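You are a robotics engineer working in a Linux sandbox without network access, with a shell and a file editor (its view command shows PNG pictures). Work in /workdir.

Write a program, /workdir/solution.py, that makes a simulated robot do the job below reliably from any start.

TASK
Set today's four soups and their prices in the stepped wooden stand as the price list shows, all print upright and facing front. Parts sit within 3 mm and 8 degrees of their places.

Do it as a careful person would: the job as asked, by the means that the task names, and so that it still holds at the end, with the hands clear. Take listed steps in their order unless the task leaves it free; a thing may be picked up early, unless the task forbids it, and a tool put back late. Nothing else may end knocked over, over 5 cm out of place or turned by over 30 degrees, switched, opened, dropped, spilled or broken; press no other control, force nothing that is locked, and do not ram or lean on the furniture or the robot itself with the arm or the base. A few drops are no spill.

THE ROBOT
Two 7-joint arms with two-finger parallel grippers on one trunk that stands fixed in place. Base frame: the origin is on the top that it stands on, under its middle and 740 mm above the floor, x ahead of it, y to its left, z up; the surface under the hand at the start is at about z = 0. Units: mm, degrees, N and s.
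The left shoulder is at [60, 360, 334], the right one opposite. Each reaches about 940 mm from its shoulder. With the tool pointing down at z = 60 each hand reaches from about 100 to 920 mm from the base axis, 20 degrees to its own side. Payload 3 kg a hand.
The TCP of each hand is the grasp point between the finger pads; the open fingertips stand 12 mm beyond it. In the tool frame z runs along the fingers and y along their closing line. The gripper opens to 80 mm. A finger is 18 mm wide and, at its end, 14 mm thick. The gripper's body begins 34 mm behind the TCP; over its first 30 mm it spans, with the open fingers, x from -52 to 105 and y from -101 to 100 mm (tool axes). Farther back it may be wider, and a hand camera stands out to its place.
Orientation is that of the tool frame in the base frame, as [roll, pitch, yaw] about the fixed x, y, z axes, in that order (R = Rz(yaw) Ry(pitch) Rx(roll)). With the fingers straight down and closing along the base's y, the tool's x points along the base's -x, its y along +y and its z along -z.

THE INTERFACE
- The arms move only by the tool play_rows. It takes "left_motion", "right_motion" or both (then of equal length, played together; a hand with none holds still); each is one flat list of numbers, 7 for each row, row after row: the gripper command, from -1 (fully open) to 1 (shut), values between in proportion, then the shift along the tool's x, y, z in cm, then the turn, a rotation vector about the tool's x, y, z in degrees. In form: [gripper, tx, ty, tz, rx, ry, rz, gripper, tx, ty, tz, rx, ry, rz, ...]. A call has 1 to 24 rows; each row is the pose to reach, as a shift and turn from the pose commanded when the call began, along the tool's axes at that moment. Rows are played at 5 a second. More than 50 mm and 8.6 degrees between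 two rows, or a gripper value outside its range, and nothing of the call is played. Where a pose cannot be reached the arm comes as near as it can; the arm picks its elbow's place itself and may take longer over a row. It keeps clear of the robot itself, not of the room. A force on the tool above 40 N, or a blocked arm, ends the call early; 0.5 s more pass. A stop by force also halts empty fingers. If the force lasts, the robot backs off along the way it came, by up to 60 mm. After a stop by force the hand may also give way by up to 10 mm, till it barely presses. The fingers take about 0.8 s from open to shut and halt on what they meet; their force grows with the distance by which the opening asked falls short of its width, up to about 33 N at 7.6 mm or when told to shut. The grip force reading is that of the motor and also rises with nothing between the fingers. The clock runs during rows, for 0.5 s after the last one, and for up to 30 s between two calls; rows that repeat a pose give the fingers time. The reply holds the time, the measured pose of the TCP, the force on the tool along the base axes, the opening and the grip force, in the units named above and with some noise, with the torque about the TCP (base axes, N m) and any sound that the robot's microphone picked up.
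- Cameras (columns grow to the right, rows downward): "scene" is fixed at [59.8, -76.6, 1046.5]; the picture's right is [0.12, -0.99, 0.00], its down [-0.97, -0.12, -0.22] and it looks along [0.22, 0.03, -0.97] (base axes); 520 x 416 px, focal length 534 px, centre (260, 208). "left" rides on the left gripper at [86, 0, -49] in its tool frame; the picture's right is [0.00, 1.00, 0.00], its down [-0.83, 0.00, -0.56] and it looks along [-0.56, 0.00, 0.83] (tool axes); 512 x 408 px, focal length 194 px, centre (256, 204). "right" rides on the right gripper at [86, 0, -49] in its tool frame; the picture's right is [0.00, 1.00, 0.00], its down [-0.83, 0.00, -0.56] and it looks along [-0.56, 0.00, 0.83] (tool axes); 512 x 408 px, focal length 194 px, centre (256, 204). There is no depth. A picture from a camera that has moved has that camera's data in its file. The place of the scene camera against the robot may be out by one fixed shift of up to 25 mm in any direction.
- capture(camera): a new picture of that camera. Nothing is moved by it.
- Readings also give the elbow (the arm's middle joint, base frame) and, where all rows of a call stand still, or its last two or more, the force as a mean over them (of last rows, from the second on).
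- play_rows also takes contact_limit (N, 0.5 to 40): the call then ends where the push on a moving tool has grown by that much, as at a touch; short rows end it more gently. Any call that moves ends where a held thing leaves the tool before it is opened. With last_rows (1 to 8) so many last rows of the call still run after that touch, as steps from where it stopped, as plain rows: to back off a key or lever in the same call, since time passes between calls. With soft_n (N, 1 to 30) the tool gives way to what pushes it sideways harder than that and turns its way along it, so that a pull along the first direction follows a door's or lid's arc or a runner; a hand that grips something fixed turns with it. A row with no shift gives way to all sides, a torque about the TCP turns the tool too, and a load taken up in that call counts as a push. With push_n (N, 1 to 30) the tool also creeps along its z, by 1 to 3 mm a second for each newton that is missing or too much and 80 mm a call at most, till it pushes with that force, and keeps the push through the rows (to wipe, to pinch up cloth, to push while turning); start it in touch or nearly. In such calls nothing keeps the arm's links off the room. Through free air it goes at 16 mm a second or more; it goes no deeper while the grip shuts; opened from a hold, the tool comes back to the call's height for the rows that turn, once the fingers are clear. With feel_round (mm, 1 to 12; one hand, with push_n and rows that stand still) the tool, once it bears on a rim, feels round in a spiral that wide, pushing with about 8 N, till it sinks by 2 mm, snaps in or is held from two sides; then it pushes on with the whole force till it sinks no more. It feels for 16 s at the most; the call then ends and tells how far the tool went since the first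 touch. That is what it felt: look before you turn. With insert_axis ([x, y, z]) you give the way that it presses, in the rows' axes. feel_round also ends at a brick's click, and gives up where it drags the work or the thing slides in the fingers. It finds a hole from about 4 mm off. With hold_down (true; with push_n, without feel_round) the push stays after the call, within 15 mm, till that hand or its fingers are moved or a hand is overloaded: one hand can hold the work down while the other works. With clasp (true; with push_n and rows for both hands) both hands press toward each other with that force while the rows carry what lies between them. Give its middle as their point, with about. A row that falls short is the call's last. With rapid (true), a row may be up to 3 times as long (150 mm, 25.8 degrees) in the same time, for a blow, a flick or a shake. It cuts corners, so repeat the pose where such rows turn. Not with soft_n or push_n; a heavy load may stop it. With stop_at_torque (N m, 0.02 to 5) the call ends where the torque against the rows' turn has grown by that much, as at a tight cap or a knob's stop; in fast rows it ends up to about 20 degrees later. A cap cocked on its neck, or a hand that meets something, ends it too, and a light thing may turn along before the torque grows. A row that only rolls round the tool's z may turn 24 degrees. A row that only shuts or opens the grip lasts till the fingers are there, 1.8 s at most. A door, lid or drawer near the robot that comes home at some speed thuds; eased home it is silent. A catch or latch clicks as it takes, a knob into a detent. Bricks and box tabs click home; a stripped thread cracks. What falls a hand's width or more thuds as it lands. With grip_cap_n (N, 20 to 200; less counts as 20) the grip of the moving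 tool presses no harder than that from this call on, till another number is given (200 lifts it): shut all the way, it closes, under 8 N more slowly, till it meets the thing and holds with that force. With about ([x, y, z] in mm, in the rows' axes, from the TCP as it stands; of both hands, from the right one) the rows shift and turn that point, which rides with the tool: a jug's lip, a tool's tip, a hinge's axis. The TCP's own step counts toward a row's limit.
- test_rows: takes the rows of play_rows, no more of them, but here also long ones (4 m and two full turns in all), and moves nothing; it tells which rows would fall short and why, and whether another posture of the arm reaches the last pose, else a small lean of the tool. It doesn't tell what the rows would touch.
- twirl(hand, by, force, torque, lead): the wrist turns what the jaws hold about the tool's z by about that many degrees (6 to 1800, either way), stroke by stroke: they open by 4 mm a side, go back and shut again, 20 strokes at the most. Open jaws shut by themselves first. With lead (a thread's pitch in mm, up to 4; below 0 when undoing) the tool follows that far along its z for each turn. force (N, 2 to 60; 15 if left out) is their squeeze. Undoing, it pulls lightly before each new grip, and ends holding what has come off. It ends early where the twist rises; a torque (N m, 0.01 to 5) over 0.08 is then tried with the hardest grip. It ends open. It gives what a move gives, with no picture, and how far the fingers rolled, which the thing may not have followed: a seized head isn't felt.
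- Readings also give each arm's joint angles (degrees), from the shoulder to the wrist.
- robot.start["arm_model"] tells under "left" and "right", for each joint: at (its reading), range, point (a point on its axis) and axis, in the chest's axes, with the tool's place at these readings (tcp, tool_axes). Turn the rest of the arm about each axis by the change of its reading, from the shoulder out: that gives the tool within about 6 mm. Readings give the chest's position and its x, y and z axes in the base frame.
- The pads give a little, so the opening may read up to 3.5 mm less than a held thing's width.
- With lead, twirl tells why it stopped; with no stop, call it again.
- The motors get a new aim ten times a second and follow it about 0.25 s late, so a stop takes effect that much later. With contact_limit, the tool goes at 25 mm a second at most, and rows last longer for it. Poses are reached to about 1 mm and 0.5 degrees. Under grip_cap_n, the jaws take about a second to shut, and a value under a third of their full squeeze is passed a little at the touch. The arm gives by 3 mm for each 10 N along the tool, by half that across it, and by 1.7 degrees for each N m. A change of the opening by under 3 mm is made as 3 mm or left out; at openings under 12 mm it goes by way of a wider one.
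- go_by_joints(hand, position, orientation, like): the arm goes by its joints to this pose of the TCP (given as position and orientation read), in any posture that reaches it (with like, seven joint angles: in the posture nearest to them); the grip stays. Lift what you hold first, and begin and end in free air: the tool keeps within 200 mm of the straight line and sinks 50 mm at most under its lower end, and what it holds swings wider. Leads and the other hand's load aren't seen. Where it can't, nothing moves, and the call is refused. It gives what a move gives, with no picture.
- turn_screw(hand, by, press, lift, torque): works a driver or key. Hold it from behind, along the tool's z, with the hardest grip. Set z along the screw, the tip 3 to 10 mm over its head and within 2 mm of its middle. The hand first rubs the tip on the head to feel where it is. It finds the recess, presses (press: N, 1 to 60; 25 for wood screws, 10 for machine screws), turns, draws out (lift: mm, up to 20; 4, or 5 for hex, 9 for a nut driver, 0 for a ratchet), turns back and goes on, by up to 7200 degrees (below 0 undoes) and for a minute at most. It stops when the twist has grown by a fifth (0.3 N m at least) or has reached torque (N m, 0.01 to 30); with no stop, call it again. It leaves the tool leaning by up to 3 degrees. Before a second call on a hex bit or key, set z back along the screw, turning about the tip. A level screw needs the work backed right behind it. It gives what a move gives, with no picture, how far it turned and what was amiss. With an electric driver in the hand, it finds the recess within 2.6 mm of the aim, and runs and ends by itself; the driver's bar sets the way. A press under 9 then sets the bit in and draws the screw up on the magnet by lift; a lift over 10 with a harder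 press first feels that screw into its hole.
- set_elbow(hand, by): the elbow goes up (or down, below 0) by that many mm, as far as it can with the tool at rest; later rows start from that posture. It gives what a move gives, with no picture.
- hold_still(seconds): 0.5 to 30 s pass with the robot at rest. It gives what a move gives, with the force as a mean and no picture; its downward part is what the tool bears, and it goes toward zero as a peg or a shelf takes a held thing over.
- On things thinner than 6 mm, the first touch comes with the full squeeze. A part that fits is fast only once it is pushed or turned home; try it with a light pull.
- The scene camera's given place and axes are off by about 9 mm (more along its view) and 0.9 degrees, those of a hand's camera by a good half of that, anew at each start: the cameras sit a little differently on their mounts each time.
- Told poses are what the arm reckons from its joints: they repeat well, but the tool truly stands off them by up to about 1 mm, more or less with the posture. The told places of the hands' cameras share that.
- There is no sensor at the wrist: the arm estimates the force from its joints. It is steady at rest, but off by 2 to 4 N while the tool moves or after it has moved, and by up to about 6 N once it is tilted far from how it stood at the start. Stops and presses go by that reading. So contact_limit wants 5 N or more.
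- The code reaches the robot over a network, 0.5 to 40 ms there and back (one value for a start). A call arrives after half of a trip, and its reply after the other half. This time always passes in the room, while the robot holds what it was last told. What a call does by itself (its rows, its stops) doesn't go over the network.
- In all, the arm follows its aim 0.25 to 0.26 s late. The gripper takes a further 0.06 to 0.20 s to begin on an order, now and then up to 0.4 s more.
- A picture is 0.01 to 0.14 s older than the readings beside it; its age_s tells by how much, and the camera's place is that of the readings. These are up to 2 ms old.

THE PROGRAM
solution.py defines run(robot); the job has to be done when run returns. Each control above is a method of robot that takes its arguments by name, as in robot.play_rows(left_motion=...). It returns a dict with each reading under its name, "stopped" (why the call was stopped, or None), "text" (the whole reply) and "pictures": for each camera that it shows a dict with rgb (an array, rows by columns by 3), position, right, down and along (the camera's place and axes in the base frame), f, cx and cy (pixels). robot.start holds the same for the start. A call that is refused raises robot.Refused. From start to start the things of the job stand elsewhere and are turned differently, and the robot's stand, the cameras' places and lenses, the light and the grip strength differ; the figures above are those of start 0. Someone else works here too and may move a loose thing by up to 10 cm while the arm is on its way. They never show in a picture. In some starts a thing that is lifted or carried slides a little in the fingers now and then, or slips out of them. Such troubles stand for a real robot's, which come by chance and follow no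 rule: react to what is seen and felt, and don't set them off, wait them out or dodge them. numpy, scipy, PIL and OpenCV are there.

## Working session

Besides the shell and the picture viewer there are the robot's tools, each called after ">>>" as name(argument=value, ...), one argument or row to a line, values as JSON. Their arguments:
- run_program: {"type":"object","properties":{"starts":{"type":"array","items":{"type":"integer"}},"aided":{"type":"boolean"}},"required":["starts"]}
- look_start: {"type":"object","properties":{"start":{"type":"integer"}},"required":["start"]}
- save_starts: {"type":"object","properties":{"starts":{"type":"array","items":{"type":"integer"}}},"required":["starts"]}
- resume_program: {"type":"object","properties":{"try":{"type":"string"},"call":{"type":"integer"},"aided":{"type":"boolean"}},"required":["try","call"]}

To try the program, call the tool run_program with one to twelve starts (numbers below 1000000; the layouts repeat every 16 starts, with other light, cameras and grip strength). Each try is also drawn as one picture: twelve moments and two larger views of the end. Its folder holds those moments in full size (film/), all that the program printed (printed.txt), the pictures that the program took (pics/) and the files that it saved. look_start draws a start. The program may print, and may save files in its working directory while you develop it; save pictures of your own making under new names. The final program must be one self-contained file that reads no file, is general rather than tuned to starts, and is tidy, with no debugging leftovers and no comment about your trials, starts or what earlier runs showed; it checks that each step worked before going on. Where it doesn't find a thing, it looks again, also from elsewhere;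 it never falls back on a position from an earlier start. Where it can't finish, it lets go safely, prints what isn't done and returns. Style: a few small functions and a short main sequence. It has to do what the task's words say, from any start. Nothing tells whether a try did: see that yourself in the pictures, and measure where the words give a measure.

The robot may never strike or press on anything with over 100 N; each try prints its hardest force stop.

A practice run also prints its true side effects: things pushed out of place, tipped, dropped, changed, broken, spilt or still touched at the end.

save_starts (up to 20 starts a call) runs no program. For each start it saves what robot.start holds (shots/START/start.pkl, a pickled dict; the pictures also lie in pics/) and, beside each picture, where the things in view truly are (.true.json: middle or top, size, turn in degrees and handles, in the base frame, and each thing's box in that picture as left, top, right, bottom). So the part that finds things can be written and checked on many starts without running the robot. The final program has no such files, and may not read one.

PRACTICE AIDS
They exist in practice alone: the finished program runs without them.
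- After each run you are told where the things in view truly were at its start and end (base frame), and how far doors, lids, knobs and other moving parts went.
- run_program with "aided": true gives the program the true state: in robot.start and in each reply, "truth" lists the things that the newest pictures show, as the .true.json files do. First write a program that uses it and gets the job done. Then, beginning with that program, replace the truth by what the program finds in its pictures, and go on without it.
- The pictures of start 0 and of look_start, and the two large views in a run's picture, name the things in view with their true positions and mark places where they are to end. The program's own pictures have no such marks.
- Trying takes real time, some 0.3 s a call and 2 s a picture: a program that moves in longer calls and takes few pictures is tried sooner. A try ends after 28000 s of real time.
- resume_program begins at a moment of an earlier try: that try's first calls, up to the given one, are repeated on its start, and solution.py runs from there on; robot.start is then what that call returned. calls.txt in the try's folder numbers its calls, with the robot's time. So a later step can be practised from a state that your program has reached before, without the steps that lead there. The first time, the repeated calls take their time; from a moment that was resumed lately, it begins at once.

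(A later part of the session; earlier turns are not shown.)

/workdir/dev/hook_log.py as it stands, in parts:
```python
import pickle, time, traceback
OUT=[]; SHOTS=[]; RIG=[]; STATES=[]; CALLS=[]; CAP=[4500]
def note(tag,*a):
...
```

View /workdir/dev/o.png

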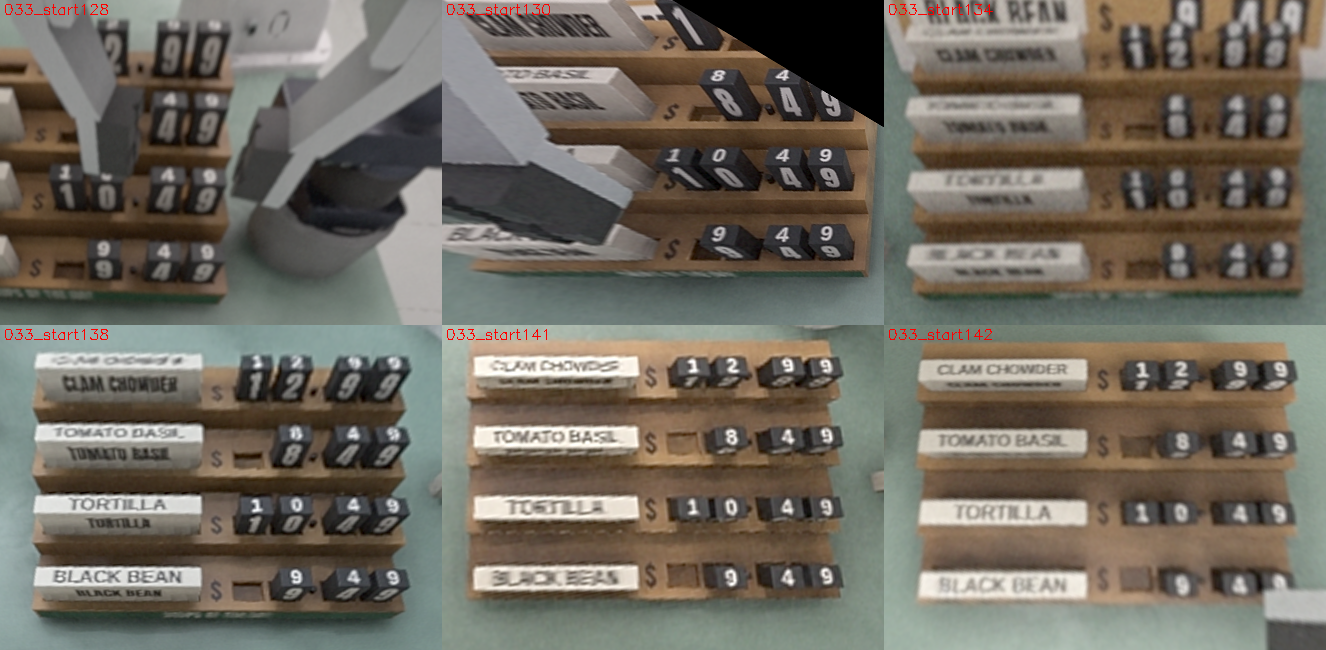

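```bash
sleep 330; cat /tmp/s0.txt /tmp/s1.txt | cut -d'|' -f1; grep -hv " True " /tmp/s0.txt /tmp/s1.txt | cut -c1-2000
```

```text
9 0 True 110s 18 moves 43 drops 8 
0 0 True 125s 18 moves 46 drops 10 
1 0 True 32s 18 moves 33 drops 7 
2 0 True 83s 18 moves 37 drops 7 
3 0 True 69s 18 moves 33 drops 5 
4 0 True 64s 18 moves 29 drops 3 
5 0 True 64s 18 moves 30 drops 5 
6 0 True 83s 18 moves 41 drops 8 
7 0 True 72s 17 moves 39 drops 8 
8 0 True 178s 18 moves 40 drops 8 
10 0 True 54s 18 moves 37 drops 6 
11 0 True 80s 18 moves 56 drops 14 
12 0 True 86s 18 moves 59 drops 15 
13 0 True 68s 18 moves 30 drops 3 
14 0 True 78s 18 moves 42 drops 10 
15 0 True 81s 18 moves 33 drops 4 
```

```bash
cd /workdir/dev; export OMP_NUM_THREADS=1 OPENBLAS_NUM_THREADS=1; (python t127.py 1 $(seq 0 15) > /tmp/s0.txt 2>&1 &) ; (python t127.py 2 $(seq 0 15) > /tmp/s1.txt 2>&1 &); sleep 570; cat /tmp/s0.txt /tmp/s1.txt | cut -d'|' -f1
```

```text
0 1 True 50s 18 moves 33 drops 4 
1 1 True 24s 18 moves 23 drops 2 
2 1 True 155s 18 moves 73 drops 23 
3 1 True 154s 18 moves 36 drops 10 
4 1 True 64s 18 moves 26 drops 2 
5 1 True 21s 18 moves 24 drops 2 
6 1 True 51s 18 moves 30 drops 4 
0 2 True 45s 18 moves 34 drops 5 
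1 2 True 60s 18 moves 35 drops 5 
2 2 True 78s 18 moves 36 drops 5 
3 2 True 76s 18 moves 34 drops 7 
4 2 True 53s 18 moves 29 drops 3 
5 2 True 127s 18 moves 57 drops 19 
```

```bash
sleep 570; cat /tmp/s0.txt /tmp/s1.txt | cut -d'|' -f1 | grep -c True; grep -hv " True " /tmp/s0.txt /tmp/s1.txt | cut -c1-2500; grep -h "!" /tmp/s0.txt /tmp/s1.txt | grep -o '![a-z ]*' | sort | uniq -c
```

```text
27
      4 !a part has been swept 
```

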